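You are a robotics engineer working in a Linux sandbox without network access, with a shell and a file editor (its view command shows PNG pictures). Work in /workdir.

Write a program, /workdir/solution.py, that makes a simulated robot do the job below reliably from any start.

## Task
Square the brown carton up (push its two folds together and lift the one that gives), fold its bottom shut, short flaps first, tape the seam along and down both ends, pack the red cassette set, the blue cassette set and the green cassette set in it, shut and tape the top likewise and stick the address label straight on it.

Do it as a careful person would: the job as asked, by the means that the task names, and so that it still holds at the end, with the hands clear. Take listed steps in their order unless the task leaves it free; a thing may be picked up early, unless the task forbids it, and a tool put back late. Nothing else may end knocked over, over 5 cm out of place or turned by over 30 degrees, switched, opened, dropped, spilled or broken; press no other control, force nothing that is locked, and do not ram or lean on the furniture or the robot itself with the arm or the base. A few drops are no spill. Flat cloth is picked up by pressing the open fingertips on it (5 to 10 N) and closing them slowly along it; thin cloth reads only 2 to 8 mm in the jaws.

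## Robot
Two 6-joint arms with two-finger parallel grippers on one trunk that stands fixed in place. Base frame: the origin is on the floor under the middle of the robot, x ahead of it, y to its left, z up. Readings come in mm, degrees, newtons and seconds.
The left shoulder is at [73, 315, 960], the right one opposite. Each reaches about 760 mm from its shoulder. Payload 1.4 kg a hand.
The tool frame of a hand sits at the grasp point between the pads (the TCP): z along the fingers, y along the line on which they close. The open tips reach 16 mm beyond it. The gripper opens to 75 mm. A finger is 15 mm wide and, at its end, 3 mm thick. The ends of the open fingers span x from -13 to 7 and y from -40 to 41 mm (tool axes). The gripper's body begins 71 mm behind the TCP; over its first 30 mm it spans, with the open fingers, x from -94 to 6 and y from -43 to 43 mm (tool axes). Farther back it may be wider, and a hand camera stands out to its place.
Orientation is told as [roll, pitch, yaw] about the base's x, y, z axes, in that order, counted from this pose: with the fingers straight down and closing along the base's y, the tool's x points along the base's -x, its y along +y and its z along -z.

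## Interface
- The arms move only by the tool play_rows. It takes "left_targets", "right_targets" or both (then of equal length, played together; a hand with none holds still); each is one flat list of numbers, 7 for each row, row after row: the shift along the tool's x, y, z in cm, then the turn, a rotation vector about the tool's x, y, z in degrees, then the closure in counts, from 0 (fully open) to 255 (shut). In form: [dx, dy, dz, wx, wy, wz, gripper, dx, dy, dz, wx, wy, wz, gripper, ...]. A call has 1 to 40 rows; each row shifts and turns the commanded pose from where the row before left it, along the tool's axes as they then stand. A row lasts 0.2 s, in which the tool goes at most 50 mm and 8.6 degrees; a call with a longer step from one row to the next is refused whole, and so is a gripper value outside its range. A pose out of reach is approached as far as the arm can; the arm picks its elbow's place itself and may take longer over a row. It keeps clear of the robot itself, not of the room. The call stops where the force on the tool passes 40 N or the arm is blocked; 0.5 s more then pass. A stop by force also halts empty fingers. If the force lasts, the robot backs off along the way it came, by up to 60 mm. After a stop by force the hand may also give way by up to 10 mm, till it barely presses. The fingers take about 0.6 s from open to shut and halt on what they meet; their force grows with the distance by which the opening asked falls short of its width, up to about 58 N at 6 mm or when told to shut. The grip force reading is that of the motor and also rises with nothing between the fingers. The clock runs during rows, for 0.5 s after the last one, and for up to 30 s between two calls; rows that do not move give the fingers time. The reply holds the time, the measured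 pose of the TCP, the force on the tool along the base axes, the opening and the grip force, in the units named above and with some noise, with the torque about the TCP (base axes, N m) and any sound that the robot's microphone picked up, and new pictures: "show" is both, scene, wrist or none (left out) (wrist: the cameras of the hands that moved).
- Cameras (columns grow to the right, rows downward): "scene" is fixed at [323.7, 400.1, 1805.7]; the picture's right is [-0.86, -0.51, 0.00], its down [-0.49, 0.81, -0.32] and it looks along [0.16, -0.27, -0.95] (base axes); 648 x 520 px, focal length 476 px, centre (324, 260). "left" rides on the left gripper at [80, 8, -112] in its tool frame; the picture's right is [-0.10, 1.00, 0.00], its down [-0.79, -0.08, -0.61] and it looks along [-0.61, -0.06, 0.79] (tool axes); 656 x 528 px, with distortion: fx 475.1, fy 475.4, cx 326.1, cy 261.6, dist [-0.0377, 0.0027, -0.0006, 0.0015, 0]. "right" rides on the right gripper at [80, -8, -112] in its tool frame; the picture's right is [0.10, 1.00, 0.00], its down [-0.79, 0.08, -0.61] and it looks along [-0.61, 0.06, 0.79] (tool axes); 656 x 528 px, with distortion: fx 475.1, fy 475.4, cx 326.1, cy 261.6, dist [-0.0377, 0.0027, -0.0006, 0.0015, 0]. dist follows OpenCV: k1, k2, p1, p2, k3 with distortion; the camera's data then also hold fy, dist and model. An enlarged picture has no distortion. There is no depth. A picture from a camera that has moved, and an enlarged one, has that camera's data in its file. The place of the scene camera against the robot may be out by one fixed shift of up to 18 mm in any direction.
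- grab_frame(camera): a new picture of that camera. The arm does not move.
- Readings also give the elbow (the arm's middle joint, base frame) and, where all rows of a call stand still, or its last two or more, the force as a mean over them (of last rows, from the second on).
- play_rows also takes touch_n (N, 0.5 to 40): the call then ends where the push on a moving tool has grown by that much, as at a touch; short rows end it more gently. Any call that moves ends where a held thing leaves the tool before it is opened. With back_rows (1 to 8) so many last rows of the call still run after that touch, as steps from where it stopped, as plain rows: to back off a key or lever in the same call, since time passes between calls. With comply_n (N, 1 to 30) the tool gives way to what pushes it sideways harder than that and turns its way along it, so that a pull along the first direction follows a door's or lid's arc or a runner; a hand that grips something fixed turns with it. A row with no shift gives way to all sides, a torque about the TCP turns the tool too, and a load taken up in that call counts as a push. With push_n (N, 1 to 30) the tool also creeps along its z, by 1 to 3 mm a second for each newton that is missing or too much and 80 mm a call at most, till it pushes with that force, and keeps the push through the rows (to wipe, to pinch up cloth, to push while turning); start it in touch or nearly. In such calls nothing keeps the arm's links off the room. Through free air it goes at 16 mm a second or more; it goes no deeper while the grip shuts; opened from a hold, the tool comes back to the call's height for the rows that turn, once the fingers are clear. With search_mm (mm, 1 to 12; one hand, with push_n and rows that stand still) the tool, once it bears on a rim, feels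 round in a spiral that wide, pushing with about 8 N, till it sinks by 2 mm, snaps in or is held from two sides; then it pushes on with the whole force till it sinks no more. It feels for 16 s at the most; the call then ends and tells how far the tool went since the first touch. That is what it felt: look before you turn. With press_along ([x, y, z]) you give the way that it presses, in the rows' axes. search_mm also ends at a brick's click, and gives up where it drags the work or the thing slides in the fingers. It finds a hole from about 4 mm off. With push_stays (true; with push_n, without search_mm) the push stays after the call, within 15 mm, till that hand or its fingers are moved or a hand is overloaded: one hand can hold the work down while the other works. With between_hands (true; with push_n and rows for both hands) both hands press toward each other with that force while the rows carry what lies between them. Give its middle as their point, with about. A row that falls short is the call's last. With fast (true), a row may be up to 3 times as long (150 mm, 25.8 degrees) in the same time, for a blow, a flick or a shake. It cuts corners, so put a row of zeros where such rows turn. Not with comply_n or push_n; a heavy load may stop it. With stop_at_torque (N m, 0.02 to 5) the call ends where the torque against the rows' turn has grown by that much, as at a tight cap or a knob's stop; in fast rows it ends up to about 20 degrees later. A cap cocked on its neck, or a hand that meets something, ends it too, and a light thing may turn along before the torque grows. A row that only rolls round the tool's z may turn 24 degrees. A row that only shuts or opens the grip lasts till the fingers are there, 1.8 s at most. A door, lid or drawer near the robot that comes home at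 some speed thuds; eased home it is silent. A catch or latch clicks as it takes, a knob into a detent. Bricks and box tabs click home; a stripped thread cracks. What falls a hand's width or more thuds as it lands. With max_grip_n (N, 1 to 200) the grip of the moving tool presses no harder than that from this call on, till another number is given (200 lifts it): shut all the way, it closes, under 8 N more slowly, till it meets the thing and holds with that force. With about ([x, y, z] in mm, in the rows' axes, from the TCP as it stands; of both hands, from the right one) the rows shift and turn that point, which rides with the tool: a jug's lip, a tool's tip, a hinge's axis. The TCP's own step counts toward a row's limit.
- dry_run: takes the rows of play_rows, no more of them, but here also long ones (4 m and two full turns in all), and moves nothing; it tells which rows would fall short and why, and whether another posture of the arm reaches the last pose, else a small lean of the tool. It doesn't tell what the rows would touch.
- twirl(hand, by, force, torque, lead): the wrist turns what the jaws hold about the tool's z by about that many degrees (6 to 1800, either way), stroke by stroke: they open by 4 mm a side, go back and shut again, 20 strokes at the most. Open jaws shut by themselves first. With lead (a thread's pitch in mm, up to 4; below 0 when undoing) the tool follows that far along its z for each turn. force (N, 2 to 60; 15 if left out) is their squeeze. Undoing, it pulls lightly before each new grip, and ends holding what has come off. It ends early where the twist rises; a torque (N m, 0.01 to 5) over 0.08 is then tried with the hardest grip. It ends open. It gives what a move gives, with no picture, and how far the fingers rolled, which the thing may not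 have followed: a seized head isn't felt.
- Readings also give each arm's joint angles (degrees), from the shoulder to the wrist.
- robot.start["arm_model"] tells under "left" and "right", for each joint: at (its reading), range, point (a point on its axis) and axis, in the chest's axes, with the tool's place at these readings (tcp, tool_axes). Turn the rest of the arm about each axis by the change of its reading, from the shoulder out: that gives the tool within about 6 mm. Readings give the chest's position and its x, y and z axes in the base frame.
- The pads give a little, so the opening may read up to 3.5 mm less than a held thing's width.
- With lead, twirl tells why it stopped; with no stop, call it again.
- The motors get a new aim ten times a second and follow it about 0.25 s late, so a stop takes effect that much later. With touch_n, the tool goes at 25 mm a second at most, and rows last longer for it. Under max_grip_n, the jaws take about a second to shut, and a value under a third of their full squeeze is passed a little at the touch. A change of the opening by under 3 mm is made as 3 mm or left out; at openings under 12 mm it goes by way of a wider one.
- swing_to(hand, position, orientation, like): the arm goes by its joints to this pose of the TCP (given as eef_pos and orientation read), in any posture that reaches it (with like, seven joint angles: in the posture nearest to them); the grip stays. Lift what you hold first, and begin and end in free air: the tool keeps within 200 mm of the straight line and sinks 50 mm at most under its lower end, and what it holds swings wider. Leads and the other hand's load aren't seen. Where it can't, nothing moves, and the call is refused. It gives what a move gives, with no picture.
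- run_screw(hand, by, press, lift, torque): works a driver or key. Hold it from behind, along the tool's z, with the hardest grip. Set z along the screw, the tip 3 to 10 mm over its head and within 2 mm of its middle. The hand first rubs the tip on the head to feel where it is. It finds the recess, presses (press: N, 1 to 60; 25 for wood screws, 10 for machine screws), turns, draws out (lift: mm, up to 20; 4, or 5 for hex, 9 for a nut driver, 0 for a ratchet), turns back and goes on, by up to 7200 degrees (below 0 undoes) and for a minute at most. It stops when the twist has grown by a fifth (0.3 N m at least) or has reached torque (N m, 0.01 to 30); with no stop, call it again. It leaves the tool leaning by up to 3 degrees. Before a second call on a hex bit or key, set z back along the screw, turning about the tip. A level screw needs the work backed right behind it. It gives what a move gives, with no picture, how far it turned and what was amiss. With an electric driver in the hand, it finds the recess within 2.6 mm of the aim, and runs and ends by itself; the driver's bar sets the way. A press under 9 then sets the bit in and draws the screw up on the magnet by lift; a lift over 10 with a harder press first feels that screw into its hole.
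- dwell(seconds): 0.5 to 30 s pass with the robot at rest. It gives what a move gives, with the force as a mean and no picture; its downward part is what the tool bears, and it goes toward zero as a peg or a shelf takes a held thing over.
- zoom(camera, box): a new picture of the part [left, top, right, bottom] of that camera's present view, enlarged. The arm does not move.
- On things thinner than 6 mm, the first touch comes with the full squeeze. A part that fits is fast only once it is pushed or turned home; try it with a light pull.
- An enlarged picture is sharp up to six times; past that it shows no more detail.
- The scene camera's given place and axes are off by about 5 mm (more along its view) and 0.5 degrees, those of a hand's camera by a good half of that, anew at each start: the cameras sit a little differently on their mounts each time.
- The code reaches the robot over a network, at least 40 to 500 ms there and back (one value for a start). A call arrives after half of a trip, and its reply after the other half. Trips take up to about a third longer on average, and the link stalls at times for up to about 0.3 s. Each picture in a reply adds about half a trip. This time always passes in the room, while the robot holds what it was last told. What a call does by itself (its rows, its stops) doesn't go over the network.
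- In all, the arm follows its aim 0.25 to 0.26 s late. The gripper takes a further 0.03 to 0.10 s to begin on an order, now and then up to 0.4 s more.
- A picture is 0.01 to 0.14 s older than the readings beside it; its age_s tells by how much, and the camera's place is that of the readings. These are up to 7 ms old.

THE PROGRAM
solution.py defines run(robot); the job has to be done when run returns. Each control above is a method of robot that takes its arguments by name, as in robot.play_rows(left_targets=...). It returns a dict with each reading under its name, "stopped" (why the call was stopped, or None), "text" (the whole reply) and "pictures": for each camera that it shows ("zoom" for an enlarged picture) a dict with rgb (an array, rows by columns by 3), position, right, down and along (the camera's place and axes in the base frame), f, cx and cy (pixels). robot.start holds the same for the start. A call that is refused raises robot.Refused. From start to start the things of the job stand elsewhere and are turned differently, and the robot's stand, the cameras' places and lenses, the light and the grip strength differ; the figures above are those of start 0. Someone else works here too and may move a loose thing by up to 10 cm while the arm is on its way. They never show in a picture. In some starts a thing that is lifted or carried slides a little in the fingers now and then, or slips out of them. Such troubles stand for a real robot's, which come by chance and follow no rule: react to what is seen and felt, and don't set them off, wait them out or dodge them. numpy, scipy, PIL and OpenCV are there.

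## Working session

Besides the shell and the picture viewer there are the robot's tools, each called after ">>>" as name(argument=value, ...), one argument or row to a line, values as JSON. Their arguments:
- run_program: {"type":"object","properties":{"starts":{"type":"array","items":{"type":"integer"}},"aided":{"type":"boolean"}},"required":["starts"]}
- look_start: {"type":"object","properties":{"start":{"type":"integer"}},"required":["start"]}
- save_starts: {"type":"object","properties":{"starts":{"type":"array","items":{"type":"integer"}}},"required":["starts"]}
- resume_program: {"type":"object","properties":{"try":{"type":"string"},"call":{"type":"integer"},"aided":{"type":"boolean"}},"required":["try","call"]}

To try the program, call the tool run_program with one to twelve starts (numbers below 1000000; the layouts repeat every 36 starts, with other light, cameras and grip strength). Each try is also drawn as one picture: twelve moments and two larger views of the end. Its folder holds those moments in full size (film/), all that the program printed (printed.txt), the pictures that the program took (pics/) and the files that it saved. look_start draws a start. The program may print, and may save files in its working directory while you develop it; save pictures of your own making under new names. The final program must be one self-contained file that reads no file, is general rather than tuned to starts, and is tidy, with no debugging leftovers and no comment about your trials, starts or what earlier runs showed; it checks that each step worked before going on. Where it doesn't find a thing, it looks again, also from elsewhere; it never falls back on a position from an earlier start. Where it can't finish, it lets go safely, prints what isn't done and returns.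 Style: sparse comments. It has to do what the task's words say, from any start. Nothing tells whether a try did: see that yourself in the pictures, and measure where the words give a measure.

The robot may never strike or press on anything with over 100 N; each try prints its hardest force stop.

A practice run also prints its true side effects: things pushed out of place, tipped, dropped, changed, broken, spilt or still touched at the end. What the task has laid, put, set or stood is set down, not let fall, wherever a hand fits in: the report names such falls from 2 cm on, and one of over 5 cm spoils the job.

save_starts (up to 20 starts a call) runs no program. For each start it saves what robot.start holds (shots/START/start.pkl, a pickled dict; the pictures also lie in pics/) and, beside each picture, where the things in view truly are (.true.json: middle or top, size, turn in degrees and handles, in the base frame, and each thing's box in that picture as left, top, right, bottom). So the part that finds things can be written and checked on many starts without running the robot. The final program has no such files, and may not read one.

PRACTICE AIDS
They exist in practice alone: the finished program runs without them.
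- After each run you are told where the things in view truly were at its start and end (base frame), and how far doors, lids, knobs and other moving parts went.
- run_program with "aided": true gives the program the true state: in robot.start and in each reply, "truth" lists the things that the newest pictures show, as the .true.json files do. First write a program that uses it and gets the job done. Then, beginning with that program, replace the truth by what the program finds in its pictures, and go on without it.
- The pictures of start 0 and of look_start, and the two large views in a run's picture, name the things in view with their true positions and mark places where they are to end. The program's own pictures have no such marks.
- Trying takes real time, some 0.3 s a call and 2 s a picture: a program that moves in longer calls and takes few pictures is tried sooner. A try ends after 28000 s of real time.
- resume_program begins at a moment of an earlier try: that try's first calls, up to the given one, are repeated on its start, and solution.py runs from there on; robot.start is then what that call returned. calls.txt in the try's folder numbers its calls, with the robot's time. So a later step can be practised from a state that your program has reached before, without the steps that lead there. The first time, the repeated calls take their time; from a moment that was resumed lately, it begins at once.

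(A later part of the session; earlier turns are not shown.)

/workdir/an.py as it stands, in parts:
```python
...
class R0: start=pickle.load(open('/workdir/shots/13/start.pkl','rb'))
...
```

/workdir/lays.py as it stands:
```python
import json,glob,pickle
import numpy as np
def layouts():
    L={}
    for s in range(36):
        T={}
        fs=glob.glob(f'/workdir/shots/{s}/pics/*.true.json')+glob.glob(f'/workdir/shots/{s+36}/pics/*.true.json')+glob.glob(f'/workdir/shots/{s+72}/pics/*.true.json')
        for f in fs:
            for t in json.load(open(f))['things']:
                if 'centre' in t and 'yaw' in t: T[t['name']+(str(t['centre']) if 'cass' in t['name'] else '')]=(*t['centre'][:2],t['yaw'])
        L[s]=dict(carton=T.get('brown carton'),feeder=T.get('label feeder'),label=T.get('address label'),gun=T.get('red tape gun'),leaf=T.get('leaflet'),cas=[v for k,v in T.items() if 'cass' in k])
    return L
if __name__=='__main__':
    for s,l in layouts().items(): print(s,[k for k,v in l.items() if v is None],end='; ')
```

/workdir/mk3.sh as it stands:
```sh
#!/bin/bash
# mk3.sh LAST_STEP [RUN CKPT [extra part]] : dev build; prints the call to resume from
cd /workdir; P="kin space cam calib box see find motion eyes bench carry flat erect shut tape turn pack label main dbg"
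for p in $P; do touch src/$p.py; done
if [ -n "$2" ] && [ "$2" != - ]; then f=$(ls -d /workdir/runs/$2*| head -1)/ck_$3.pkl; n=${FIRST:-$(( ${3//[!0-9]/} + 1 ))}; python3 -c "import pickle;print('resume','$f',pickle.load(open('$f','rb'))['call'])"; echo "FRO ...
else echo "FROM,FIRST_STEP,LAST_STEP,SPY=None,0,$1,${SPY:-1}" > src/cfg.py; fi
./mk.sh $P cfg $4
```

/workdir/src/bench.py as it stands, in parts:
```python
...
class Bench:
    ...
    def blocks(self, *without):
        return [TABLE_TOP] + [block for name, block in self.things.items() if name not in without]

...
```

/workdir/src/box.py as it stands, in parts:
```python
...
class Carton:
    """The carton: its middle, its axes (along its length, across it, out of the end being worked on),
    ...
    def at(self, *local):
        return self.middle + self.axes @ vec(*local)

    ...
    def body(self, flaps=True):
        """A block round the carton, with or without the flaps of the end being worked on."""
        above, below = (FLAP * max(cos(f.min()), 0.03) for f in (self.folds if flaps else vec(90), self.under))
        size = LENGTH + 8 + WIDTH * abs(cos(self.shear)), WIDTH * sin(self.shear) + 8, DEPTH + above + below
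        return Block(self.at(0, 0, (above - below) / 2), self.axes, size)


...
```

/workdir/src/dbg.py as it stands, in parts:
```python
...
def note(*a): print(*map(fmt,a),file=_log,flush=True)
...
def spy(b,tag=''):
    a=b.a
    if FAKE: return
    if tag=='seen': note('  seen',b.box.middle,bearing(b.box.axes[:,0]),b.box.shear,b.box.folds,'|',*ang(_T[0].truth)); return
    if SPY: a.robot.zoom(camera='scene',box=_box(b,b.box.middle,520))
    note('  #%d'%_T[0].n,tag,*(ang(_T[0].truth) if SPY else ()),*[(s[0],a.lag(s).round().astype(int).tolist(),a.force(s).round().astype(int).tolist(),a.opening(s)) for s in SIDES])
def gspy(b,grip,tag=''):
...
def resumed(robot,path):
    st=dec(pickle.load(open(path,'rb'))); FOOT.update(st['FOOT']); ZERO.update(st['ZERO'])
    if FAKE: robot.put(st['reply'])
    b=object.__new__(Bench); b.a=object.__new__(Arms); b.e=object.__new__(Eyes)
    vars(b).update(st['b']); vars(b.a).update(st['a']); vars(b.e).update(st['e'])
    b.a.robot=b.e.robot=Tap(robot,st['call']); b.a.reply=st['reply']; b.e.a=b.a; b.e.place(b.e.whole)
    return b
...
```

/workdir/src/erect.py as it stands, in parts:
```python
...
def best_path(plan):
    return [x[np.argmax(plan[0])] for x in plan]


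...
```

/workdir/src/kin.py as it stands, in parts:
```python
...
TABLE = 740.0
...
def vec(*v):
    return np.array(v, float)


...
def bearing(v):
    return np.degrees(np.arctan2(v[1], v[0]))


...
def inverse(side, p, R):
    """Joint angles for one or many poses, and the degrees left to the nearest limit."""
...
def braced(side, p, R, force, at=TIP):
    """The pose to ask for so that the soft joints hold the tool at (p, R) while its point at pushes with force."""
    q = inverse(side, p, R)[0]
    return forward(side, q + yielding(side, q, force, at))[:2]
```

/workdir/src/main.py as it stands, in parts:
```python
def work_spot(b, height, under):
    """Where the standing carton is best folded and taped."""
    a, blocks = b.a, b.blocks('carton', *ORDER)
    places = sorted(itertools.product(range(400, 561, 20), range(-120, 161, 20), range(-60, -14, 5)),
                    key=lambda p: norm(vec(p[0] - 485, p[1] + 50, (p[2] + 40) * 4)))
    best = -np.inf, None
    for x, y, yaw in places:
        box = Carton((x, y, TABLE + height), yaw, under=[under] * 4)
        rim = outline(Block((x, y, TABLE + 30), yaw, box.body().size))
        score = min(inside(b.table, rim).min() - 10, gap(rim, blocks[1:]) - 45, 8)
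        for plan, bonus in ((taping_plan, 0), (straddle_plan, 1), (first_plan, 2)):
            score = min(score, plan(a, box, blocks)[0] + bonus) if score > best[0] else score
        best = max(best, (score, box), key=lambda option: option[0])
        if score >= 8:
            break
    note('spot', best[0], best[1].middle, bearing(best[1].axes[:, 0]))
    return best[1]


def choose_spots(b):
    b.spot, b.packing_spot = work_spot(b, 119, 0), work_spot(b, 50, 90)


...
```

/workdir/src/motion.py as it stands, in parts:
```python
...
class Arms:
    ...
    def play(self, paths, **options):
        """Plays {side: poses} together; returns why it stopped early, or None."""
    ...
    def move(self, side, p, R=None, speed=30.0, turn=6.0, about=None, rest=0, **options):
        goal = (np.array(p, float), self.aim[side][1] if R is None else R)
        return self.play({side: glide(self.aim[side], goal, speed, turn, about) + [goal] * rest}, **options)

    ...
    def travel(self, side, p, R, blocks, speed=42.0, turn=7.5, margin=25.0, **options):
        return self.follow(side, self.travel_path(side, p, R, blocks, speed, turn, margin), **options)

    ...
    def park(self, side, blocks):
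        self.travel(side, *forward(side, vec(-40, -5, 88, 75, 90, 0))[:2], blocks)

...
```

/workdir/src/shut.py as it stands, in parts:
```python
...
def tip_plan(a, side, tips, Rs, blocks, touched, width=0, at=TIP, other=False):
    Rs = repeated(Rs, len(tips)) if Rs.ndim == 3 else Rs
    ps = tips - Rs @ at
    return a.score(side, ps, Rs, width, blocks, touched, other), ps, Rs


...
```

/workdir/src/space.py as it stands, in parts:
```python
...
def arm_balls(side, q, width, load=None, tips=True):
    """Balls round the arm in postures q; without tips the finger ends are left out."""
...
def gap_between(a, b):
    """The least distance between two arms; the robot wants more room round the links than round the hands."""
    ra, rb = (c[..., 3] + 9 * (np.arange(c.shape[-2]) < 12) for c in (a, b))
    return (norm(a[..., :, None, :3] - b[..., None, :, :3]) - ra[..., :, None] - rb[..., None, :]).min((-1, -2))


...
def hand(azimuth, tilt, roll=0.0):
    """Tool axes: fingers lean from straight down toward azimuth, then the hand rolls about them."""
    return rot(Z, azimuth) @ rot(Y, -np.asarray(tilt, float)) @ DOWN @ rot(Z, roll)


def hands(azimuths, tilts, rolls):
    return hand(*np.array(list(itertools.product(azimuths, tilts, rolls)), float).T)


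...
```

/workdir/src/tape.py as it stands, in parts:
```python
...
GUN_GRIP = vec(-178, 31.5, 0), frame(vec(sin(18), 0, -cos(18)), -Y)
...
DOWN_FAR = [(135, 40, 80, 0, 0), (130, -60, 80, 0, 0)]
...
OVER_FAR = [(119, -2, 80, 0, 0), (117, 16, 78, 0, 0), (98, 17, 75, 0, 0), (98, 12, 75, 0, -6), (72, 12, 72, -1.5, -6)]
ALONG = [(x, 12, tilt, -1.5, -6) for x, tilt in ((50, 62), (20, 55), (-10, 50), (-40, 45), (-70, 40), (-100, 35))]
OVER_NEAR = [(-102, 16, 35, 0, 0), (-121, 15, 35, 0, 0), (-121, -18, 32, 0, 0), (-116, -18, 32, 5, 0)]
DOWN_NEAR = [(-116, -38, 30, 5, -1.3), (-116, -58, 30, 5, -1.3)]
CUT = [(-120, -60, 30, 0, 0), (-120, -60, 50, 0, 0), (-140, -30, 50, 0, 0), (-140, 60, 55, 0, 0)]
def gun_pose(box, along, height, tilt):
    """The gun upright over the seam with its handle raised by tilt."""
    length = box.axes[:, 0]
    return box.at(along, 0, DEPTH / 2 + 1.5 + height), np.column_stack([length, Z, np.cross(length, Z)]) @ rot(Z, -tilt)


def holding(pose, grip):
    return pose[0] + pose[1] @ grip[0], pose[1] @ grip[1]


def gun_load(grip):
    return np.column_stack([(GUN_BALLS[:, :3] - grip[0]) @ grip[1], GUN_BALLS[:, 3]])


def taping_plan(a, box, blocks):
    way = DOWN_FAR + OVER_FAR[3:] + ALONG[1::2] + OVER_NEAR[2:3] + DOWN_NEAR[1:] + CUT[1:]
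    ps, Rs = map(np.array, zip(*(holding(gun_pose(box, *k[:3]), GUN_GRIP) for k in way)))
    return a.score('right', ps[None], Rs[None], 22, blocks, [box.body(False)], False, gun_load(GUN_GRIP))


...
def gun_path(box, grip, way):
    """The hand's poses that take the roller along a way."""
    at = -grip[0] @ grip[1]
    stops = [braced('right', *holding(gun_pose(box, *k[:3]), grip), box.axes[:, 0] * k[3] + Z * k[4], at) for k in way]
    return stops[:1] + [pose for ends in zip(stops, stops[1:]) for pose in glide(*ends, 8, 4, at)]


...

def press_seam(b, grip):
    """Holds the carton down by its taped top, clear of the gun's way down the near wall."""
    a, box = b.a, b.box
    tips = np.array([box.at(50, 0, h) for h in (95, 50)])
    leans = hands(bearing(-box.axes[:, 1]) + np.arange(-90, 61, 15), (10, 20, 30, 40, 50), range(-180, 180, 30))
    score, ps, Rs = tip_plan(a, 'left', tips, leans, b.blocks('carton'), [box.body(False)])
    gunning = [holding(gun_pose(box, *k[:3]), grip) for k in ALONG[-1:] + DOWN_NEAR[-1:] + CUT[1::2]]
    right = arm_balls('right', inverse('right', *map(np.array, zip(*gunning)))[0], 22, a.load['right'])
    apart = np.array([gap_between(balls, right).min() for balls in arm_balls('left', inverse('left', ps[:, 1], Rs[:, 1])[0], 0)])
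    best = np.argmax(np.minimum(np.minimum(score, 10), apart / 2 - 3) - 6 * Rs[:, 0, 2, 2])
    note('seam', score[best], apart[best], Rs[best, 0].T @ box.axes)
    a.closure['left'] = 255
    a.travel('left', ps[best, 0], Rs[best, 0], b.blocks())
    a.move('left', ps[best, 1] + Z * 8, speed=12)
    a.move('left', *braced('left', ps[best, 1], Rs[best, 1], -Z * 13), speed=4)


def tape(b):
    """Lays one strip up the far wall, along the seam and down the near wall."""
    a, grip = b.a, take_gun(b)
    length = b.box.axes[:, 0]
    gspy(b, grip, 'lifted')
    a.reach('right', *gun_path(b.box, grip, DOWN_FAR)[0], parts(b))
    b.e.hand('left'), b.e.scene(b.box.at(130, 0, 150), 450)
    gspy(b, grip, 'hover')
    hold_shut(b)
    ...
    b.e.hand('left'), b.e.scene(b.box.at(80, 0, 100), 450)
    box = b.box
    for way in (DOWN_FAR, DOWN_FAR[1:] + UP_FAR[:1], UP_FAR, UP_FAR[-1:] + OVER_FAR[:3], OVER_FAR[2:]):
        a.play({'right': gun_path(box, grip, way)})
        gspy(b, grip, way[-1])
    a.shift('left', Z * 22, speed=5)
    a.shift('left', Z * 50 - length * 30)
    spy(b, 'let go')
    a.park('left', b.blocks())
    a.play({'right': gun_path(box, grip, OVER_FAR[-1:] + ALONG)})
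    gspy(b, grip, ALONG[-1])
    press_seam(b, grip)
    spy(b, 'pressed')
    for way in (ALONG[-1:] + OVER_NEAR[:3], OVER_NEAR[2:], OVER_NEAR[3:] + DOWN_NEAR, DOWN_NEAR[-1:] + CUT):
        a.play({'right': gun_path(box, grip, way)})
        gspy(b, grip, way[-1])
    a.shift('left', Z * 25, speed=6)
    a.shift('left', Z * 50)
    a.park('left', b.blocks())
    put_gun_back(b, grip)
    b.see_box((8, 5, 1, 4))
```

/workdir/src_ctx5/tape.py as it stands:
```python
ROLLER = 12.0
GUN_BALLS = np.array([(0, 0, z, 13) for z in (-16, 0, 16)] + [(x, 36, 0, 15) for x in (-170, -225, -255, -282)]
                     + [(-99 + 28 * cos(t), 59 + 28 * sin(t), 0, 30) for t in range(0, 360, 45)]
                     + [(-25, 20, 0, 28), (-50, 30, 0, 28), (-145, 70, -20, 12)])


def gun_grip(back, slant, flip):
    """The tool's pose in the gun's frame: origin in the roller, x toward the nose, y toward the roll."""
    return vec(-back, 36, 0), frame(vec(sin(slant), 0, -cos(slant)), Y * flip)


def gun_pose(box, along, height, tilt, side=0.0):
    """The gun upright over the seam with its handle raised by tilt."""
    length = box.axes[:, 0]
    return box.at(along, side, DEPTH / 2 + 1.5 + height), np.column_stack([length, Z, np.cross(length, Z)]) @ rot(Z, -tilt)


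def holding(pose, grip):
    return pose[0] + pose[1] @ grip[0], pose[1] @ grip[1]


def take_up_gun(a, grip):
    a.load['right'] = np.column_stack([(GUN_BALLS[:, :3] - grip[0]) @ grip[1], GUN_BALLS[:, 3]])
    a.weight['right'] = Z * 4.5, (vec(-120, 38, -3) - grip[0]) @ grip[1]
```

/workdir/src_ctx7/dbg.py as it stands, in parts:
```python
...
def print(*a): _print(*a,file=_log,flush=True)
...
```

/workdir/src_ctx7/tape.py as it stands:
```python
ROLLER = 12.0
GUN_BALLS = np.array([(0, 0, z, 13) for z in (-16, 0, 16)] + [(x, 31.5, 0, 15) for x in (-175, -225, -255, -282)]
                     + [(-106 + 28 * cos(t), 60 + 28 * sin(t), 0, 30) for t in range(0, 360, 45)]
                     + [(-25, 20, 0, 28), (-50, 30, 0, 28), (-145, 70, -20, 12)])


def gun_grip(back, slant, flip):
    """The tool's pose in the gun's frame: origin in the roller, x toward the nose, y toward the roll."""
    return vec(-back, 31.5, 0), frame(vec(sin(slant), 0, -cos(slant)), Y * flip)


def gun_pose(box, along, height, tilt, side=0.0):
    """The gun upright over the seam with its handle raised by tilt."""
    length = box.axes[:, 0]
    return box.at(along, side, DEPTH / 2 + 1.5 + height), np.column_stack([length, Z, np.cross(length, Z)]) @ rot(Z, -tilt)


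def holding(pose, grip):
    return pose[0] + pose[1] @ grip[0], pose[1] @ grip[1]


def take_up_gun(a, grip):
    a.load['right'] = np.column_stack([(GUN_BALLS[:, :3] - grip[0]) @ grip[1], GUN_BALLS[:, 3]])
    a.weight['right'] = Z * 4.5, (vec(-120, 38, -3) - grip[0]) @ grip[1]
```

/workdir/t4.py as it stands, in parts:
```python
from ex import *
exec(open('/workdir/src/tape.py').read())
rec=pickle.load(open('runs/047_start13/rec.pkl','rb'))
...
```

```bash
cd /workdir && cat an.py fake.py | head -120 && cat src/kin.py | head -160
```

```text
import pickle,numpy as np,itertools
src=open('/workdir/solution.py').read().replace("open('log.txt','w')","__import__('sys').stdout")
exec(compile(src,'/workdir/solution.py','exec'),globals())
class R0: start=pickle.load(open('/workdir/shots/13/start.pkl','rb'))
a=Arms(R0); B=[TABLE_TOP,easel((658,-1),-98,470),Block((325,-416,777),-71,(122,144,76)),Block((538,-452,769),-99,(307,125,58))]
def why(side,ps,Rs,blocks,width=10,load=None,touched=()):
    q,room=inverse(side,ps,Rs); b=arm_balls(side,q,width,load)
    for i in range(len(ps)):
        d=np.array([k.distance(b[i,:,:3])-b[i,:,3] for k in list(blocks)+ROBOT_BODY]); d[len(blocks):,:4]=99; k,j=np.unravel_index(d.argmin(),d.shape)
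        print('  ',side[0],i,ps[i].round().astype(int).tolist(),'q',q[i].round().astype(int).tolist(),'room',int(room[i]),'gap',int(d.min()),'block',k,'ball',j,'touched',int(gap(arm_balls(side,q[i],width,tips=False),touched)))
# kinematic dry run of solution.py: fake.py START... (perception = truth)
import os,sys,pickle,copy,inspect,time
import numpy as np
from lays import layouts
L=layouts(); os.makedirs('/tmp/fk',exist_ok=True); os.chdir('/tmp/fk')
def one(st):
    g={}; exec(compile(open('/workdir/solution.py').read(),'/workdir/solution.py','exec'),g); g['FAKE']=True; g['_log']=open(f'/tmp/fk/{st}.txt','w')
    to_rpy=lambda R: g['Rot'].from_matrix(R@g['DOWN']).as_euler('xyz',degrees=True); vec=g['vec']; note=g['note']
    class Fake:
        class Refused(Exception): pass
        def __init__(s):
            s.r=pickle.load(open(f'/workdir/shots/{st}/start.pkl','rb')); s.pics=s.r['pictures']; s.r['stopped']=None; s.P={}; s.rows=0
            for k in g['SIDES']: s.set(k,*g['read_pose'](k,np.array([-40,-5,88,75,90,0.])))
            s.start=s.r
        def put(s,r):
            s.r={**r,'pictures':s.pics}
            for k in g['SIDES']: s.set(k,np.array(r[k+'_eef_pos']),g['from_rpy'](r[k+'_orientation']))
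        def set(s,k,p,R): s.P[k]=(p,R); s.r={**s.r,k+'_eef_pos':list(p),k+'_orientation':list(to_rpy(R))}
        def play_rows(s,**kw):
            names=' '.join(f.function for f in inspect.stack(0)[:9])
            for k in g['SIDES']:
                rows=kw.get(k+'_targets')
                if not rows: continue
                p,R=s.P[k]; worst=(99,)
                for i,r in enumerate(np.reshape(rows,(-1,7))):
                    if np.linalg.norm(r[:3])>5 or np.linalg.norm(r[3:6])>8.6: note('!!LONG',k,i,r)
                    p=p+R@r[:3]*10; R=R@g['from_rotvec'](r[3:6]); q=g['read_joints'](k,p,R); room=np.minimum(q-g['LIMITS'][:,0],g['LIMITS'][:,1]-q).min()
                    room=min(room,np.linalg.norm(g['read_pose'](k,q)[0]-p)*-1+50*(np.linalg.norm(g['read_pose'](k,q)[0]-p)<.5))
                    if room<worst[0]: worst=(room,i,p.round(),q.round())
                if worst[0]<1.5: note('!!REACH',names[16:70],k,worst)
                s.set(k,p,R); w=75*(1-r[6]/255)
                if abs(w-s.r.get('w'+k,-9))>1: s.r[k+'_opening']=max(w,36 if 'cassette' in names else 22 if 'gun' in names else 1.5)
                s.r['w'+k]=w
            s.r={**s.r,'time':s.r['time']+.5+.2*len(rows or kw['left_targets'])/7}
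            return s.r
        def zoom(s,**k): return {**s.r,'pictures':{'zoom':s.pics['scene']}}
        def __getattr__(s,n): return lambda **k: s.r
    def feel(s,side,way,far,step=5,at=g['TIP']):
        s.shift(side,way*far*.5); return s.point(side,at)
    g['Arms'].feel=feel
    g['fit']=lambda shape,guess,*a,**k:(np.array(guess,float),1.,500.)
    g['Eyes'].view=lambda s,src,pic:g['View'](s.a.robot.start['pictures']['scene'],src)
    g['Eyes'].place=lambda s,v:v
    def stock(b):
        l=L[st%36]; l['carton']=l['carton'] or (450,20,-90); f=l['feeder'] or (l['carton'][0]-20,l['carton'][1]-380,-90); lab=l['label'] or (*(vec(*f[:2])-26*g['heading'](f[2]+90)[:2]),f[2])
        b.table=(f[0]-105,max(c[1] for c in l['cas'])+200,-790)
        lf=l['leaf'] or (b.table[0]+570,0,-90); b.things['leaflet']=g['easel']((lf[0]-96,lf[1]),lf[2],470)
        b.set_gun(vec(*(l['gun'] or (f[0]+175,f[1]-40,-90)))); b.set_box(g['lying'](*l['carton'])); b.set_label(vec(*lab))
        cs=l['cas']+[(420,560,0),(330,560,0)]
        b.things.update({c:g['cassette'](*p) for c,p in zip(g['ORDER'],cs)})
    g['STEPS'][0]=('stock',stock)
    g['find_gun']=lambda *a:g['_B'][0].gun; g['find_label']=lambda *a:g['_B'][0].label
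    t=time.time(); r=Fake()
    try: g['run'](r); end='ok'
    except Exception as e: end=repr(e)
    txt=open(f'/tmp/fk/{st}.txt').read()
    if len(sys.argv)==2: print(txt[-5000:])
    print(st,end,'%.0fs cpu %.0fs sim'%(time.time()-t,r.r['time']),txt.count('!!'),'!!',flush=True)
if __name__=='__main__':
    S=[int(x) for x in sys.argv[1:]] or range(36)
    if len(S)>1:
        import multiprocessing as mp
        with mp.Pool(2) as p: p.map(one,S,1)
    else: one(S[0])
import itertools
import re

import cv2
import numpy as np
from scipy import linalg, ndimage, sparse
from scipy.optimize import least_squares
from scipy.spatial.transform import Rotation as Rot

X, Y, Z = np.eye(3)
SIDES = ('left', 'right')
OTHER = {'left': 'right', 'right': 'left'}
SIGN = {'left': -1.0, 'right': 1.0}
DOWN = np.diag([-1.0, 1.0, -1.0])
AHEAD = np.array([[0, 0, 1.0], [0, 1, 0], [-1, 0, 0]])
LIMITS = np.array([[-148, 173], [-88, 118], [2, 175], [-88, 88], [2, 178], [-118, 118]], float)
UPPER, FORE, FORE_ANGLE = 264.0, np.hypot(245, 60), np.arctan2(60, 245)
TIP = np.array([0, 0, 16.0])
TABLE = 740.0
STIFFNESS = np.array([360, 400, 400, 14, 13.5, 14])
FLEX = np.array([0, 0.12, 0, 0.42, 0.7, 0.5])
HAND_WEIGHT = 9.0 * Z, np.array([-30, 0, -100.0])
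READ_FOOT = {side: np.array([60, -300 * SIGN[side], 960]) for side in SIDES}
FOOT_AXES = Rot.from_euler('y', -0.55, degrees=True).as_matrix()
# The survey corrects these: where each arm's foot truly is, and the error of each joint's reading.
FOOT = dict(READ_FOOT)
ZERO = {side: np.zeros(6) for side in SIDES}


def vec(*v):
    return np.array(v, float)


def norm(v):
    return np.linalg.norm(v, axis=-1)


def unit(v):
    return np.asarray(v, float) / norm(v)[..., None]


def sin(deg):
    return np.sin(np.radians(deg))


def cos(deg):
    return np.cos(np.radians(deg))


def heading(deg):
    return vec(cos(deg), sin(deg), 0)


def bearing(v):
    return np.degrees(np.arctan2(v[1], v[0]))


def wrap(deg, period=360.0):
    return (deg + period / 2) % period - period / 2


def rot(axis, deg):
    """Rotation matrix, or a stack of them for an array of angles."""
    k = np.cross(np.eye(3), unit(axis))
    deg = np.asarray(deg, float)[..., None, None]
    return np.eye(3) + sin(deg) * k + (1 - cos(deg)) * (k @ k)


def rotvec(R):
    return np.degrees(Rot.from_matrix(R).as_rotvec())


def from_rotvec(w):
    return Rot.from_rotvec(np.radians(w)).as_matrix()


def from_rpy(rpy):
    return Rot.from_euler('xyz', rpy, degrees=True).as_matrix() @ DOWN


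def frame(z, y):
    """Tool axes with the fingers along z, closing as nearly as can be along y."""
    z = unit(z)
    y = unit(y - z * (z @ y))
    return np.column_stack([np.cross(y, z), y, z])


def forward(side, q):
    """TCP, tool axes and the (origin, axes) of upper arm, forearm and wrist, for one or many postures."""
    s, q = SIGN[side], np.moveaxis(np.asarray(q, float), -1, 0)
    R0 = FOOT_AXES @ rot(Z, s * q[0])
    shoulder = FOOT[side] + R0 @ vec(20, 0, 0)
    R1 = R0 @ rot(Y, q[1])
    elbow = shoulder + R1 @ vec(0, 0, UPPER)
    R2 = R1 @ rot(Y, q[2] - 90)
    wrist = elbow + R2 @ vec(245, 0, 60)
    R3 = R2 @ rot(Y, q[3])
    R5 = R3 @ rot(Z, -s * (q[4] - 90)) @ rot(X, s * q[5])
    tcp = wrist + R3 @ vec(74, 0, 0) + R5 @ vec(166.3, 0, -44)
    return tcp, R5 @ AHEAD, ((shoulder, R1), (elbow, R2), (wrist, R3))


def inverse(side, p, R):
    """Joint angles for one or many poses, and the degrees left to the nearest limit."""
    s = SIGN[side]
    x, y, z = np.moveaxis((p - R @ vec(44, 0, 166.3) - FOOT[side]) @ FOOT_AXES, -1, 0)
    azimuth = np.degrees(np.arctan2(y, x))
    M = rot(Z, -azimuth) @ FOOT_AXES.T @ R @ AHEAD.T
    pitch = wrap(np.degrees(np.arctan2(-M[..., 2, 0], M[..., 0, 0])) - 60) + 60
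    yaw = np.degrees(np.arcsin(np.clip(M[..., 1, 0], -1, 1)))
    M = rot(Z, -yaw) @ rot(Y, -pitch) @ M
    roll = np.degrees(np.arctan2(M[..., 2, 1], M[..., 1, 1]))
    r, h = np.hypot(x, y) - 20 - 74 * cos(pitch), z + 74 * sin(pitch)
    d = np.hypot(r, h)
    bend = np.arccos(np.clip((d * d - UPPER ** 2 - FORE ** 2) / (2 * UPPER * FORE), -1, 1))
    lean = np.degrees(np.arctan2(r, h) - np.arctan2(FORE * np.sin(bend), UPPER + FORE * np.cos(bend)))
    elbow = np.degrees(bend + FORE_ANGLE)
    q = np.stack([s * azimuth, lean, elbow, pitch - lean - elbow + 90, 90 - s * yaw, s * roll], -1)
    room = np.minimum(q - ZERO[side] - LIMITS[:, 0], LIMITS[:, 1] + ZERO[side] - q).min(-1)
    return q, np.minimum(room, (UPPER + FORE - d) / 2)


def read_joints(side, p, R):
    """The joints' readings that go with a pose as the robot tells it."""
    return inverse(side, FOOT[side] + FOOT_AXES @ (p - READ_FOOT[side]), FOOT_AXES @ R)[0]


def read_pose(side, q):
    """The pose that the robot tells for these readings of its joints."""
    p, R, _ = forward(side, q)
    return READ_FOOT[side] + (p - FOOT[side]) @ FOOT_AXES, FOOT_AXES.T @ R


def jacobian(side, q):
    """Shift in mm and turn in degrees of the tool for each degree of each joint."""
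    p, R, _ = forward(side, np.vstack([q, q + 0.01 * np.eye(6)]))
    return np.hstack([p[1:] - p[0], rotvec(R[1:] @ R[0].T)]).T / 0.01


def torques(side, q, force, at):
    """The joints' torques with which the tool's point at pushes with force."""
    return jacobian(side, q).T @ np.concatenate([np.degrees(force), np.cross(forward(side, q)[1] @ at, force)]) / 1000


def yielding(side, q, force, at):
    """By how many degrees the soft joints give way under that push."""
    return np.degrees(torques(side, q, force, at) / STIFFNESS)


def droop(side, q, weight=None):
    """What weight bends the joints by beyond their readings."""
    return -FLEX * sum(torques(side, q, *w) for w in (HAND_WEIGHT, weight) if w is not None)


def braced(side, p, R, force, at=TIP):
    """The pose to ask for so that the soft joints hold the tool at (p, R) while its point at pushes with force."""
    q = inverse(side, p, R)[0]
    return forward(side, q + yielding(side, q, force, at))[:2]
```

```bash
cd /workdir; nproc; free -g
```

```text
2
               total        used        free      shared  buff/cache   available
Mem:               3           0           3           0           0           3
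Swap:              0           0           0
```

```bash
cd /workdir && cat > t8.py <<'EOF'
from an import *
import time
def seam(box,blocks,xs,ys):
    out=[]
    grip=GUN_GRIP
    gunning=[holding(gun_pose(box,*k[:3]),grip) for k in ALONG[-1:]+DOWN_NEAR[-1:]+CUT[1::2]]
    right=arm_balls('right',inverse('right',*map(np.array,zip(*gunning)))[0],22,gun_load(grip))
    opts=np.array(list(itertools.product(np.arange(-90,91,15),(10,25,40,55),range(-180,180,45))),float)
    leans=hand(bearing(-box.axes[:,1])+opts[:,0],opts[:,1],opts[:,2])
    for x in xs:
      for y in ys:
        tips=np.array([box.at(x,y,h) for h in (95,50)])
        score,ps,Rs=tip_plan(a,'left',tips,leans,blocks,[box.body(False)])
        ok=np.flatnonzero(score>3)
        if not len(ok): out.append((x,y,None)); continue
        apart=np.array([gap_between(balls,right).min() for balls in arm_balls('left',inverse('left',ps[ok,1],Rs[ok,1])[0],0)])
        tot=np.minimum(score[ok],apart/2-3); i=np.argmax(tot)
        out.append((x,y,round(tot[i]),round(apart[i]),opts[ok[i]].astype(int).tolist()))
    return out
for (x,y,yaw,h,u) in ((460,-60,-40,119,0),(440,-120,-55,50,90),(480,-40,-30,119,0),(480,-40,-30,50,90)):
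    box=Carton((x,y,TABLE+h),yaw,under=[u]*4,folds=[90]*4)
    print((x,y,yaw,h),'tape',taping_plan(a,box,B))
    for o in seam(box,B,(-20,20,60),(0,30,55)): print('   ',o)
EOF
OMP_NUM_THREADS=1 python3 t8.py; cat src/x6.py | head -60
```

```text
(460, -60, -40, 119) tape [15.]
    (-20, 0, 2, 11, [30, 40, -180])
    (-20, 30, 10, 26, [45, 55, -45])
    (-20, 55, 15, 39, [45, 55, -45])
    (20, 0, 1, 8, [45, 55, -45])
    (20, 30, 7, 19, [30, 40, -180])
    (20, 55, 13, 31, [30, 55, -180])
    (60, 0, -4, -2, [60, 40, -135])
    (60, 30, 4, 21, [45, 55, -135])
    (60, 55, 10, 26, [45, 55, -135])
(440, -120, -55, 50) tape [8.2]
    (-20, 0, -9, -13, [30, 40, -180])
    (-20, 30, -4, -3, [45, 55, -90])
    (-20, 55, 4, 26, [45, 55, -180])
    (20, 0, -16, -25, [45, 55, -45])
    (20, 30, -10, -15, [60, 40, -135])
    (20, 55, 2, 10, [60, 55, -135])
    (60, 0, -15, -24, [60, 55, -90])
    (60, 30, -16, -26, [75, 55, -90])
    (60, 55, -8, -11, [75, 55, -135])
(480, -40, -30, 119) tape [15.]
    (-20, 0, 10, 26, [15, 55, 0])
    (-20, 30, 15, 46, [30, 55, -45])
    (-20, 55, 15, 41, [30, 55, -135])
    (20, 0, 13, 32, [30, 55, 0])
    (20, 30, 15, 48, [30, 55, 0])
    (20, 55, 15, 64, [45, 55, -45])
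    (60, 0, 10, 36, [45, 40, -135])
    (60, 30, 15, 41, [30, 55, 45])
    (60, 55, 15, 48, [45, 55, 0])
(480, -40, -30, 50) tape [-3.6]
    (-20, 0, 12, 40, [15, 55, -45])
    (-20, 30, 15, 44, [15, 25, -180])
    (-20, 55, 15, 71, [15, 40, -180])
    (20, 0, 15, 46, [30, 55, -45])
    (20, 30, 15, 54, [30, 55, -45])
    (20, 55, 15, 54, [30, 55, -135])
    (60, 0, 14, 34, [30, 55, 0])
    (60, 30, 15, 45, [30, 55, 45])
    (60, 55, 15, 57, [30, 55, 45])
def run(robot):
    a=Arms(robot); B=[OB[0],Block((419,514,776),90,CASSETTE),Block((496,496,776),90,CASSETTE)]+[OB[3],OB[5]]+[TABLE_TOP]
    box=Carton((478,-28.5,859),-37)
    length, across = box.axes[:, 0], box.axes[:, 1]
    g=gun_grip(178,18,-1)
    HL=frame(length*sin(35)-Z*cos(35),across)
    gun=(vec(538,-452,919)+rot(Z,-99)@vec(142,-51,0),rot(Z,-99))
    if robot.__class__.__name__=='Fake':
        a.travel('left',box.at(-20,0,52)-HL@TIP,HL,B)
        a.travel('right',*holding(gun,g),B); a.reply['right_opening']=22
    a.aim['right']=a.command['right']=holding(gun,g)
    a.closure['left']=0; a.closure['right']=255
    a.shift('left',Z*5,speed=4)
    take_up_gun(a,g); at=-g[0]@g[1]; MEMO['off']=vec(-3,3,18)
    def hp(k,f=(0,0)):
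        p,G=gun_pose(box,*k); p,R=holding((p,rot(box.axes[:,0],4)@G),g)
        return braced('right',p+MEMO['off'],R,box.axes[:,0]*f[0]+Z*f[1],at)
    def go(k,f=(0,0),**o):
        a.move('right',*hp(k,f),about=at,show='scene',**{'speed':8,'turn':4,**o}); g1(a,box,g,(k,f))
        MEMO['off']=0.4*MEMO['off']+0.6*(gun_now(a,g)[0]-gun_true(a,g))
    a.travel('right',*hp((135,40,80)),B+[box.body()]); a.level('right'); go((135,0,80)); go((130,-60,80),speed=15)
    go((116,-60,80),(-5,0))
    for h in(-40,-20,-4): go((116,h,80),(-5,1.3))
    robot.grab_frame(camera='left')
    go((119,-2,80)); go((117,16,78)); go((98,17,75)); go((98,12,75),(0,-6)); robot.grab_frame(camera='left'); go((75,12,72),(-1.5,-6))
    K=[(50,12,62),(20,12,55),(-10,12,50),(-40,12,45),(-70,12,40),(-100,12,35),(-120,15,35),(-116,-20,30),(-116,-60,30)]
    rb=arm_balls('right',inverse('right',*map(np.array,zip(*[hp(k) for k in K])))[0],22,a.load['right'])
    Rs=hands(bearing(-across)+np.arange(-60,61,15),(20,30,40,50),range(-180,180,30)); best=None
    for x in(-20,20):
        tips=np.array([box.at(x,60,h) for h in(90,51)]); sc,ps,RR=tip_plan(a,'left',tips,Rs,B,[box.body()],0)
        top=np.flatnonzero(sc>8); lb=arm_balls('left',inverse('left',ps[top,1],Rs[top])[0],0)
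        ap=np.array([gap_between(b,rb).min() for b in lb]); tot=np.minimum(sc[top],ap-3)-30*Rs[top,2,2]; i=tot.argmax(); print(x,tot[i],sc[top[i]],ap[i],Rs[top[i]][:,2],Rs[top[i]][:,0])
        if best is None or tot[i]>best[0]: best=tot[i],tips,Rs[top[i]]
    _,tips,R=best
    a.shift('left',Z*12,speed=4); a.shift('left',Z*30-length*40); box=true_box(robot) or box
    a.grip('left',0); a.travel('left',tips[0]-R@TIP,R,B+[box.body()]); a.level('left')
    a.move('left',tips[1]+Z*16-R@TIP); t=a.feel('left',-Z,30,step=4); print('touch',(t-box.middle)@box.axes); box=true_box(robot) or box
    R=a.pose('left')[1]
    for f in(6,14):
        a.move('left',*braced('left',t-R@TIP,R,-Z*f),speed=5); print(a.point('left')-t,a.force('left')); box=true_box(robot) or box
    for k in K[:6]: go(k,(-1.5,-6))
    box=true_box(robot) or box
    go((-102,16,35)); go((-121,15,35)); go((-121,-6,32)); go((-116,-6,32),(5,0))
    for h in(-25,-45,-60,-75): go((-116,h,25),(5,-1.3))
    box=true_box(robot) or box
    go((-120,-70,25)); go((-118,-70,45)); go((-135,-30,45)); go((-135,40,55),speed=20); go((-135,90,55),speed=20)
    a.shift('left',Z*60+across*30)
    a.travel('right',holding(gun,g)[0]-Z*50,holding(gun,g)[1],B+[box.body()]); a.park('left',B+[box.body()]); box=true_box(robot) or box
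    zoomat(robot,box.at(0,0,30),350)
    watch(a,'left',box.at(-104,0,20),(-37,-60,-90),B+[box.body()],els=(20,30,40,50),ds=(250,300))
```

```bash
cd /workdir && python3 - <<'EOF'
import re
s=open('src/tape.py').read()
i=s.index('def press_seam'); j=s.index('def tape(b)')
s=s[:i]+'''def pressing_plan(a, box, blocks, grip=GUN_GRIP):
    """The shut left hand bears on the top beside the seam, clear of the gun's way."""
    way = OVER_FAR[-1:] + ALONG[::2] + ALONG[-1:] + DOWN_NEAR[-1:] + CUT[1::2]
    right = arm_balls('right', inverse('right', *gun_way(box, grip, way))[0], 22, gun_load(grip))
    leans = hands(bearing(-box.axes[:, 1]) + vec(0, 15, 30, 45, 60), (25, 40, 55), range(-180, 1, 45))
    options = []
    for along in (-20, 20):
        score, ps, Rs = tip_plan(a, 'left', np.array([box.at(along, 57, h) for h in (95, 50)]), leans, blocks, [box.body(False)])
        apart = gap_between(arm_balls('left', inverse('left', ps[:, 1:], Rs[:, 1:])[0], 0), right).min(-1)
        options.append(best_path((np.minimum(np.minimum(score, apart / 2 - 2), 9) - 2 * Rs[:, 0, 2, 2] - 1, ps, Rs)))
    return max(options, key=lambda option: option[0])


def press_top(b, grip):
    a = b.a
    score, ps, Rs = pressing_plan(a, b.box, b.blocks('carton'), grip)
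    note('press', score, (ps[1] - b.box.middle) @ b.box.axes, Rs[0].T @ b.box.axes)
    a.closure['left'] = 255
    a.travel('left', ps[0], Rs[0], b.blocks())
    a.move('left', ps[1] + Z * 8, speed=12)
    a.move('left', *braced('left', ps[1], Rs[1], -Z * 13), speed=4)


'''+s[j:]
s=s.replace('''def taping_plan(a, box, blocks):
    way = DOWN_FAR + OVER_FAR[3:] + ALONG[1::2] + OVER_NEAR[2:3] + DOWN_NEAR[1:] + CUT[1:]
    ps, Rs = map(np.array, zip(*(holding(gun_pose(box, *k[:3]), GUN_GRIP) for k in way)))
''','''def gun_way(box, grip, way):
    return map(np.array, zip(*(holding(gun_pose(box, *k[:3]), grip) for k in way)))


def taping_plan(a, box, blocks):
    ps, Rs = gun_way(box, GUN_GRIP, DOWN_FAR + OVER_FAR[3:] + ALONG[1::2] + OVER_NEAR[2:3] + DOWN_NEAR[1:] + CUT[1:])
''')
s=s.replace('''    a.park('left', b.blocks())
    a.play({'right': gun_path(box, grip, OVER_FAR[-1:] + ALONG)})
    gspy(b, grip, ALONG[-1])
    press_seam(b, grip)
    spy(b, 'pressed')
''','''    press_top(b, grip)
    spy(b, 'pressed')
    a.play({'right': gun_path(box, grip, OVER_FAR[-1:] + ALONG)})
    gspy(b, grip, ALONG[-1])
''')
open('src/tape.py','w').write(s)
s=open('src/main.py').read()
s=s.replace("((taping_plan, 0), (straddle_plan, 1), (first_plan, 2))","((taping_plan, 0), (straddle_plan, 1), (pressing_plan, 1), (first_plan, 2))")
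open('src/main.py','w').write(s)
EOF
./mk3.sh 7 063 5 && cat > t8.py <<'EOF'
from an import *
import time
for (x,y,yaw,h,u) in ((460,-60,-40,119,0),(440,-120,-55,50,90),(480,-40,-30,119,0),(480,-40,-30,50,90),(460,-80,-45,50,90),(460,-60,-45,50,90),(480,-60,-45,50,90),(440,-60,-45,50,90),(440,-80,-50,50,90)):
    box=Carton((x,y,TABLE+h),yaw,under=[u]*4,folds=[90]*4); t=time.time()
    s,ps,Rs=pressing_plan(a,box,B)
    print((x,y,yaw,h),'tape',taping_plan(a,box,B),'press',round(s,1),((ps[1]-box.middle)@box.axes).round(),(Rs[0][:,2]@box.axes).round(2),round(time.time()-t,2))
b=resumed(R0,'/workdir/runs/063_start13/ck_5.pkl')
t=time.time(); choose_spots(b); print(time.time()-t)
EOF
OMP_NUM_THREADS=1 python3 t8.py
```

```text
resume /workdir/runs/063_start13/ck_5.pkl 273
(460, -60, -40, 119) tape [15.] press 9.5 [-25.  66.  62.] [ 0.3 -0.6 -0.8] 0.37
(440, -120, -55, 50) tape [8.2] press 4.8 [-27.  64.  62.] [ 0.5 -0.5 -0.8] 0.22
(480, -40, -30, 119) tape [15.] press 9.5 [-27.  64.  62.] [ 0.5 -0.5 -0.8] 0.23
(480, -40, -30, 50) tape [-3.6] press 9.5 [-23.  67.  62.] [ 0.2 -0.6 -0.8] 0.23
(460, -80, -45, 50) tape [6.1] press 9.5 [-25.  66.  62.] [ 0.3 -0.6 -0.8] 0.21
(460, -60, -45, 50) tape [6.1] press 9.1 [-29.  66.  59.] [ 0.6 -0.6 -0.6] 0.22
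(480, -60, -45, 50) tape [11.5] press 8.2 [-29.  66.  59.] [ 0.6 -0.6 -0.6] 0.22
(440, -60, -45, 50) tape [-5.8] press 9.3 [-25.  66.  62.] [ 0.3 -0.6 -0.8] 0.22
(440, -80, -50, 50) tape [1.7] press 7.0 [-29.  66.  59.] [ 0.6 -0.6 -0.6] 0.22
spot 8 [460. -60. 859.] -40.0
spot 4.1 [ 460. -100.  790.] -50.0
28.44350838661194
```

```bash
cd /workdir && OMP_NUM_THREADS=1 python3 fake.py 13 | tail -30
```

```text
>> 6 fold the bottom shut
straddle 9.4 [[-0.59  0.   -0.81] [ 0.    1.   -0.  ] [ 0.81 -0.   -0.59]]
right [ -0.4 -27.5  36. ] left [-74.6   3.   25.1]
first 5.9 [-72.5  74.8  97.9] [[-0.17 -0.06 -0.98] [-0.    1.   -0.06] [ 0.98 -0.01 -0.17]]
second 11.3 [[ 0.37 -0.64 -0.67] [-0.87 -0.5   0.  ] [-0.33  0.58 -0.74]]
>> 7 tape the bottom
gun [ 524.  -459.   -99.7] [ 524.  -459.   -99.7]
hold 15.0 [[-0.82  0.   -0.57] [ 0.    1.   -0.  ] [ 0.57 -0.   -0.82]]
press 9.5 [-25.1  65.9  62.3] [[ 0.38 -0.66  0.64] [-0.87 -0.5  -0.  ] [ 0.32 -0.56 -0.77]]

13 ok 3s cpu 525s sim 0 !!
```

>>> resume_program(
  try="063_start13",
  call=273,
  aided=true,
)

```text
start 13: the program ran to its end; ended at 579 s after 116 calls; force stops 1, the hardest at 41 N; side effects: none; picture: runs/064_start13/film.png
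truly, at the start (base frame, mm): brown carton middle [487.0, 71.0, 742.0], turned -88.0 degrees; cassette set middle [334.0, 405.0, 776.0], turned -81.0 degrees; brown carton inside top [444.0, 70.0, 813.0], turned -88.0 degrees; cassette set middle [346.0, 212.0, 776.0], turned 174.0 degrees; cassette set middle [508.0, 344.0, 776.0], turned -116.0 degrees; address label middle [305.0, -424.0, 815.0], turned -71.0 degrees; brown carton back bottom flap middle [408.0, -72.0, 751.0], turned to 0.0 degrees (shut 90.0, open 0.0); brown carton front bottom flap middle [403.0, 68.0, 742.0], turned to 0.0 degrees (shut 90.0, open 0.0); brown carton left bottom flap middle [406.0, 98.0, 748.0], turned to 0.0 degrees (shut 90.0, open 0.0); brown carton back wall middle [492.0, -68.0, 751.0], turned to 178.0 degrees (shut 90.0, open 0.0); brown carton left wall middle [485.0, 102.0, 748.0], turned to 2.0 degrees (shut 90.0, open 0.0); brown carton back top flap middle [576.0, -65.0, 751.0], turned to 0.0 degrees (shut 90.0, open 0.0); brown carton front top flap middle [570.0, 75.0, 742.0], turned to 0.0 degrees (shut 90.0, open 0.0); brown carton left top flap middle [565.0, 105.0, 748.0], turned to 0.0 degrees (shut 90.0, open 0.0); label feeder middle [330.0, -416.0, 777.0], turned -71.0 degrees
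truly, at the end (base frame, mm): brown carton middle [451.0, -73.0, 859.0], turned -28.0 degrees; cassette set middle [334.0, 405.0, 776.0], turned -81.0 degrees; brown carton inside top [485.0, -9.0, 901.0], turned -28.0 degrees; cassette set middle [352.0, 530.0, 776.0], turned -180.0 degrees; cassette set middle [479.0, 456.0, 776.0], turned -90.0 degrees; address label middle [305.0, -424.0, 815.0], turned -71.0 degrees; brown carton left bottom flap middle [426.0, 21.0, 903.0], turned to 89.9 degrees (shut 90.0, open 0.0); brown carton left wall middle [395.0, 38.0, 859.0], turned to 90.0 degrees (shut 90.0, open 0.0); brown carton front bottom flap middle [468.0, -41.0, 907.0], turned to 90.3 degrees (shut 90.0, open 0.0); brown carton back bottom flap middle [501.0, 23.0, 907.0], turned to 89.9 degrees (shut 90.0, open 0.0); brown carton left top flap middle [394.0, 38.0, 779.0], turned to -0.3 degrees (shut 90.0, open 0.0); brown carton right bottom flap middle [543.0, -40.0, 903.0], turned to 89.9 degrees (shut 90.0, open 0.0); brown carton back wall middle [518.0, 54.0, 859.0], turned to 90.0 degrees (shut 90.0, open 0.0); brown carton front top flap middle [450.0, -75.0, 775.0], turned to -3.8 degrees (shut 90.0, open 0.0); brown carton right wall middle [575.0, -57.0, 859.0], turned to 90.0 degrees (shut 90.0, open 0.0); brown carton back top flap middle [516.0, 50.0, 775.0], turned to 6.9 degrees (shut 90.0, open 0.0)
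truly, parts that move: brown carton back bottom flap turns from 90 (shut) to 0 (open) degrees: 0 at the start, -12.5 to 89.9 on the way, 89.9 at the end; brown carton front bottom flap turns from 90 (shut) to 0 (open) degrees: 0 at the start, -1.2 to 90.3 on the way, 90.3 at the end; brown carton left bottom flap turns from 90 (shut) to 0 (open) degrees: 0 at the start, 0 to 102.9 on the way, 89.9 at the end; brown carton back wall turns from 90 (shut) to 0 (open) degrees: 178 at the start, 88 to 178 on the way, 90 at the end; brown carton left wall turns from 90 (shut) to 0 (open) degrees: 2 at the start, 2 to 92 on the way, 90 at the end; brown carton back top flap turns from 90 (shut) to 0 (open) degrees: 0 at the start, 0 to 16.8 on the way, 6.9 at the end; brown carton front top flap turns from 90 (shut) to 0 (open) degrees: 0 at the start, -10.3 to 10.2 on the way, -3.8 at the end; brown carton left top flap turns from 90 (shut) to 0 (open) degrees: 0 at the start, -0.3 to 0 on the way, -0.3 at the end
```

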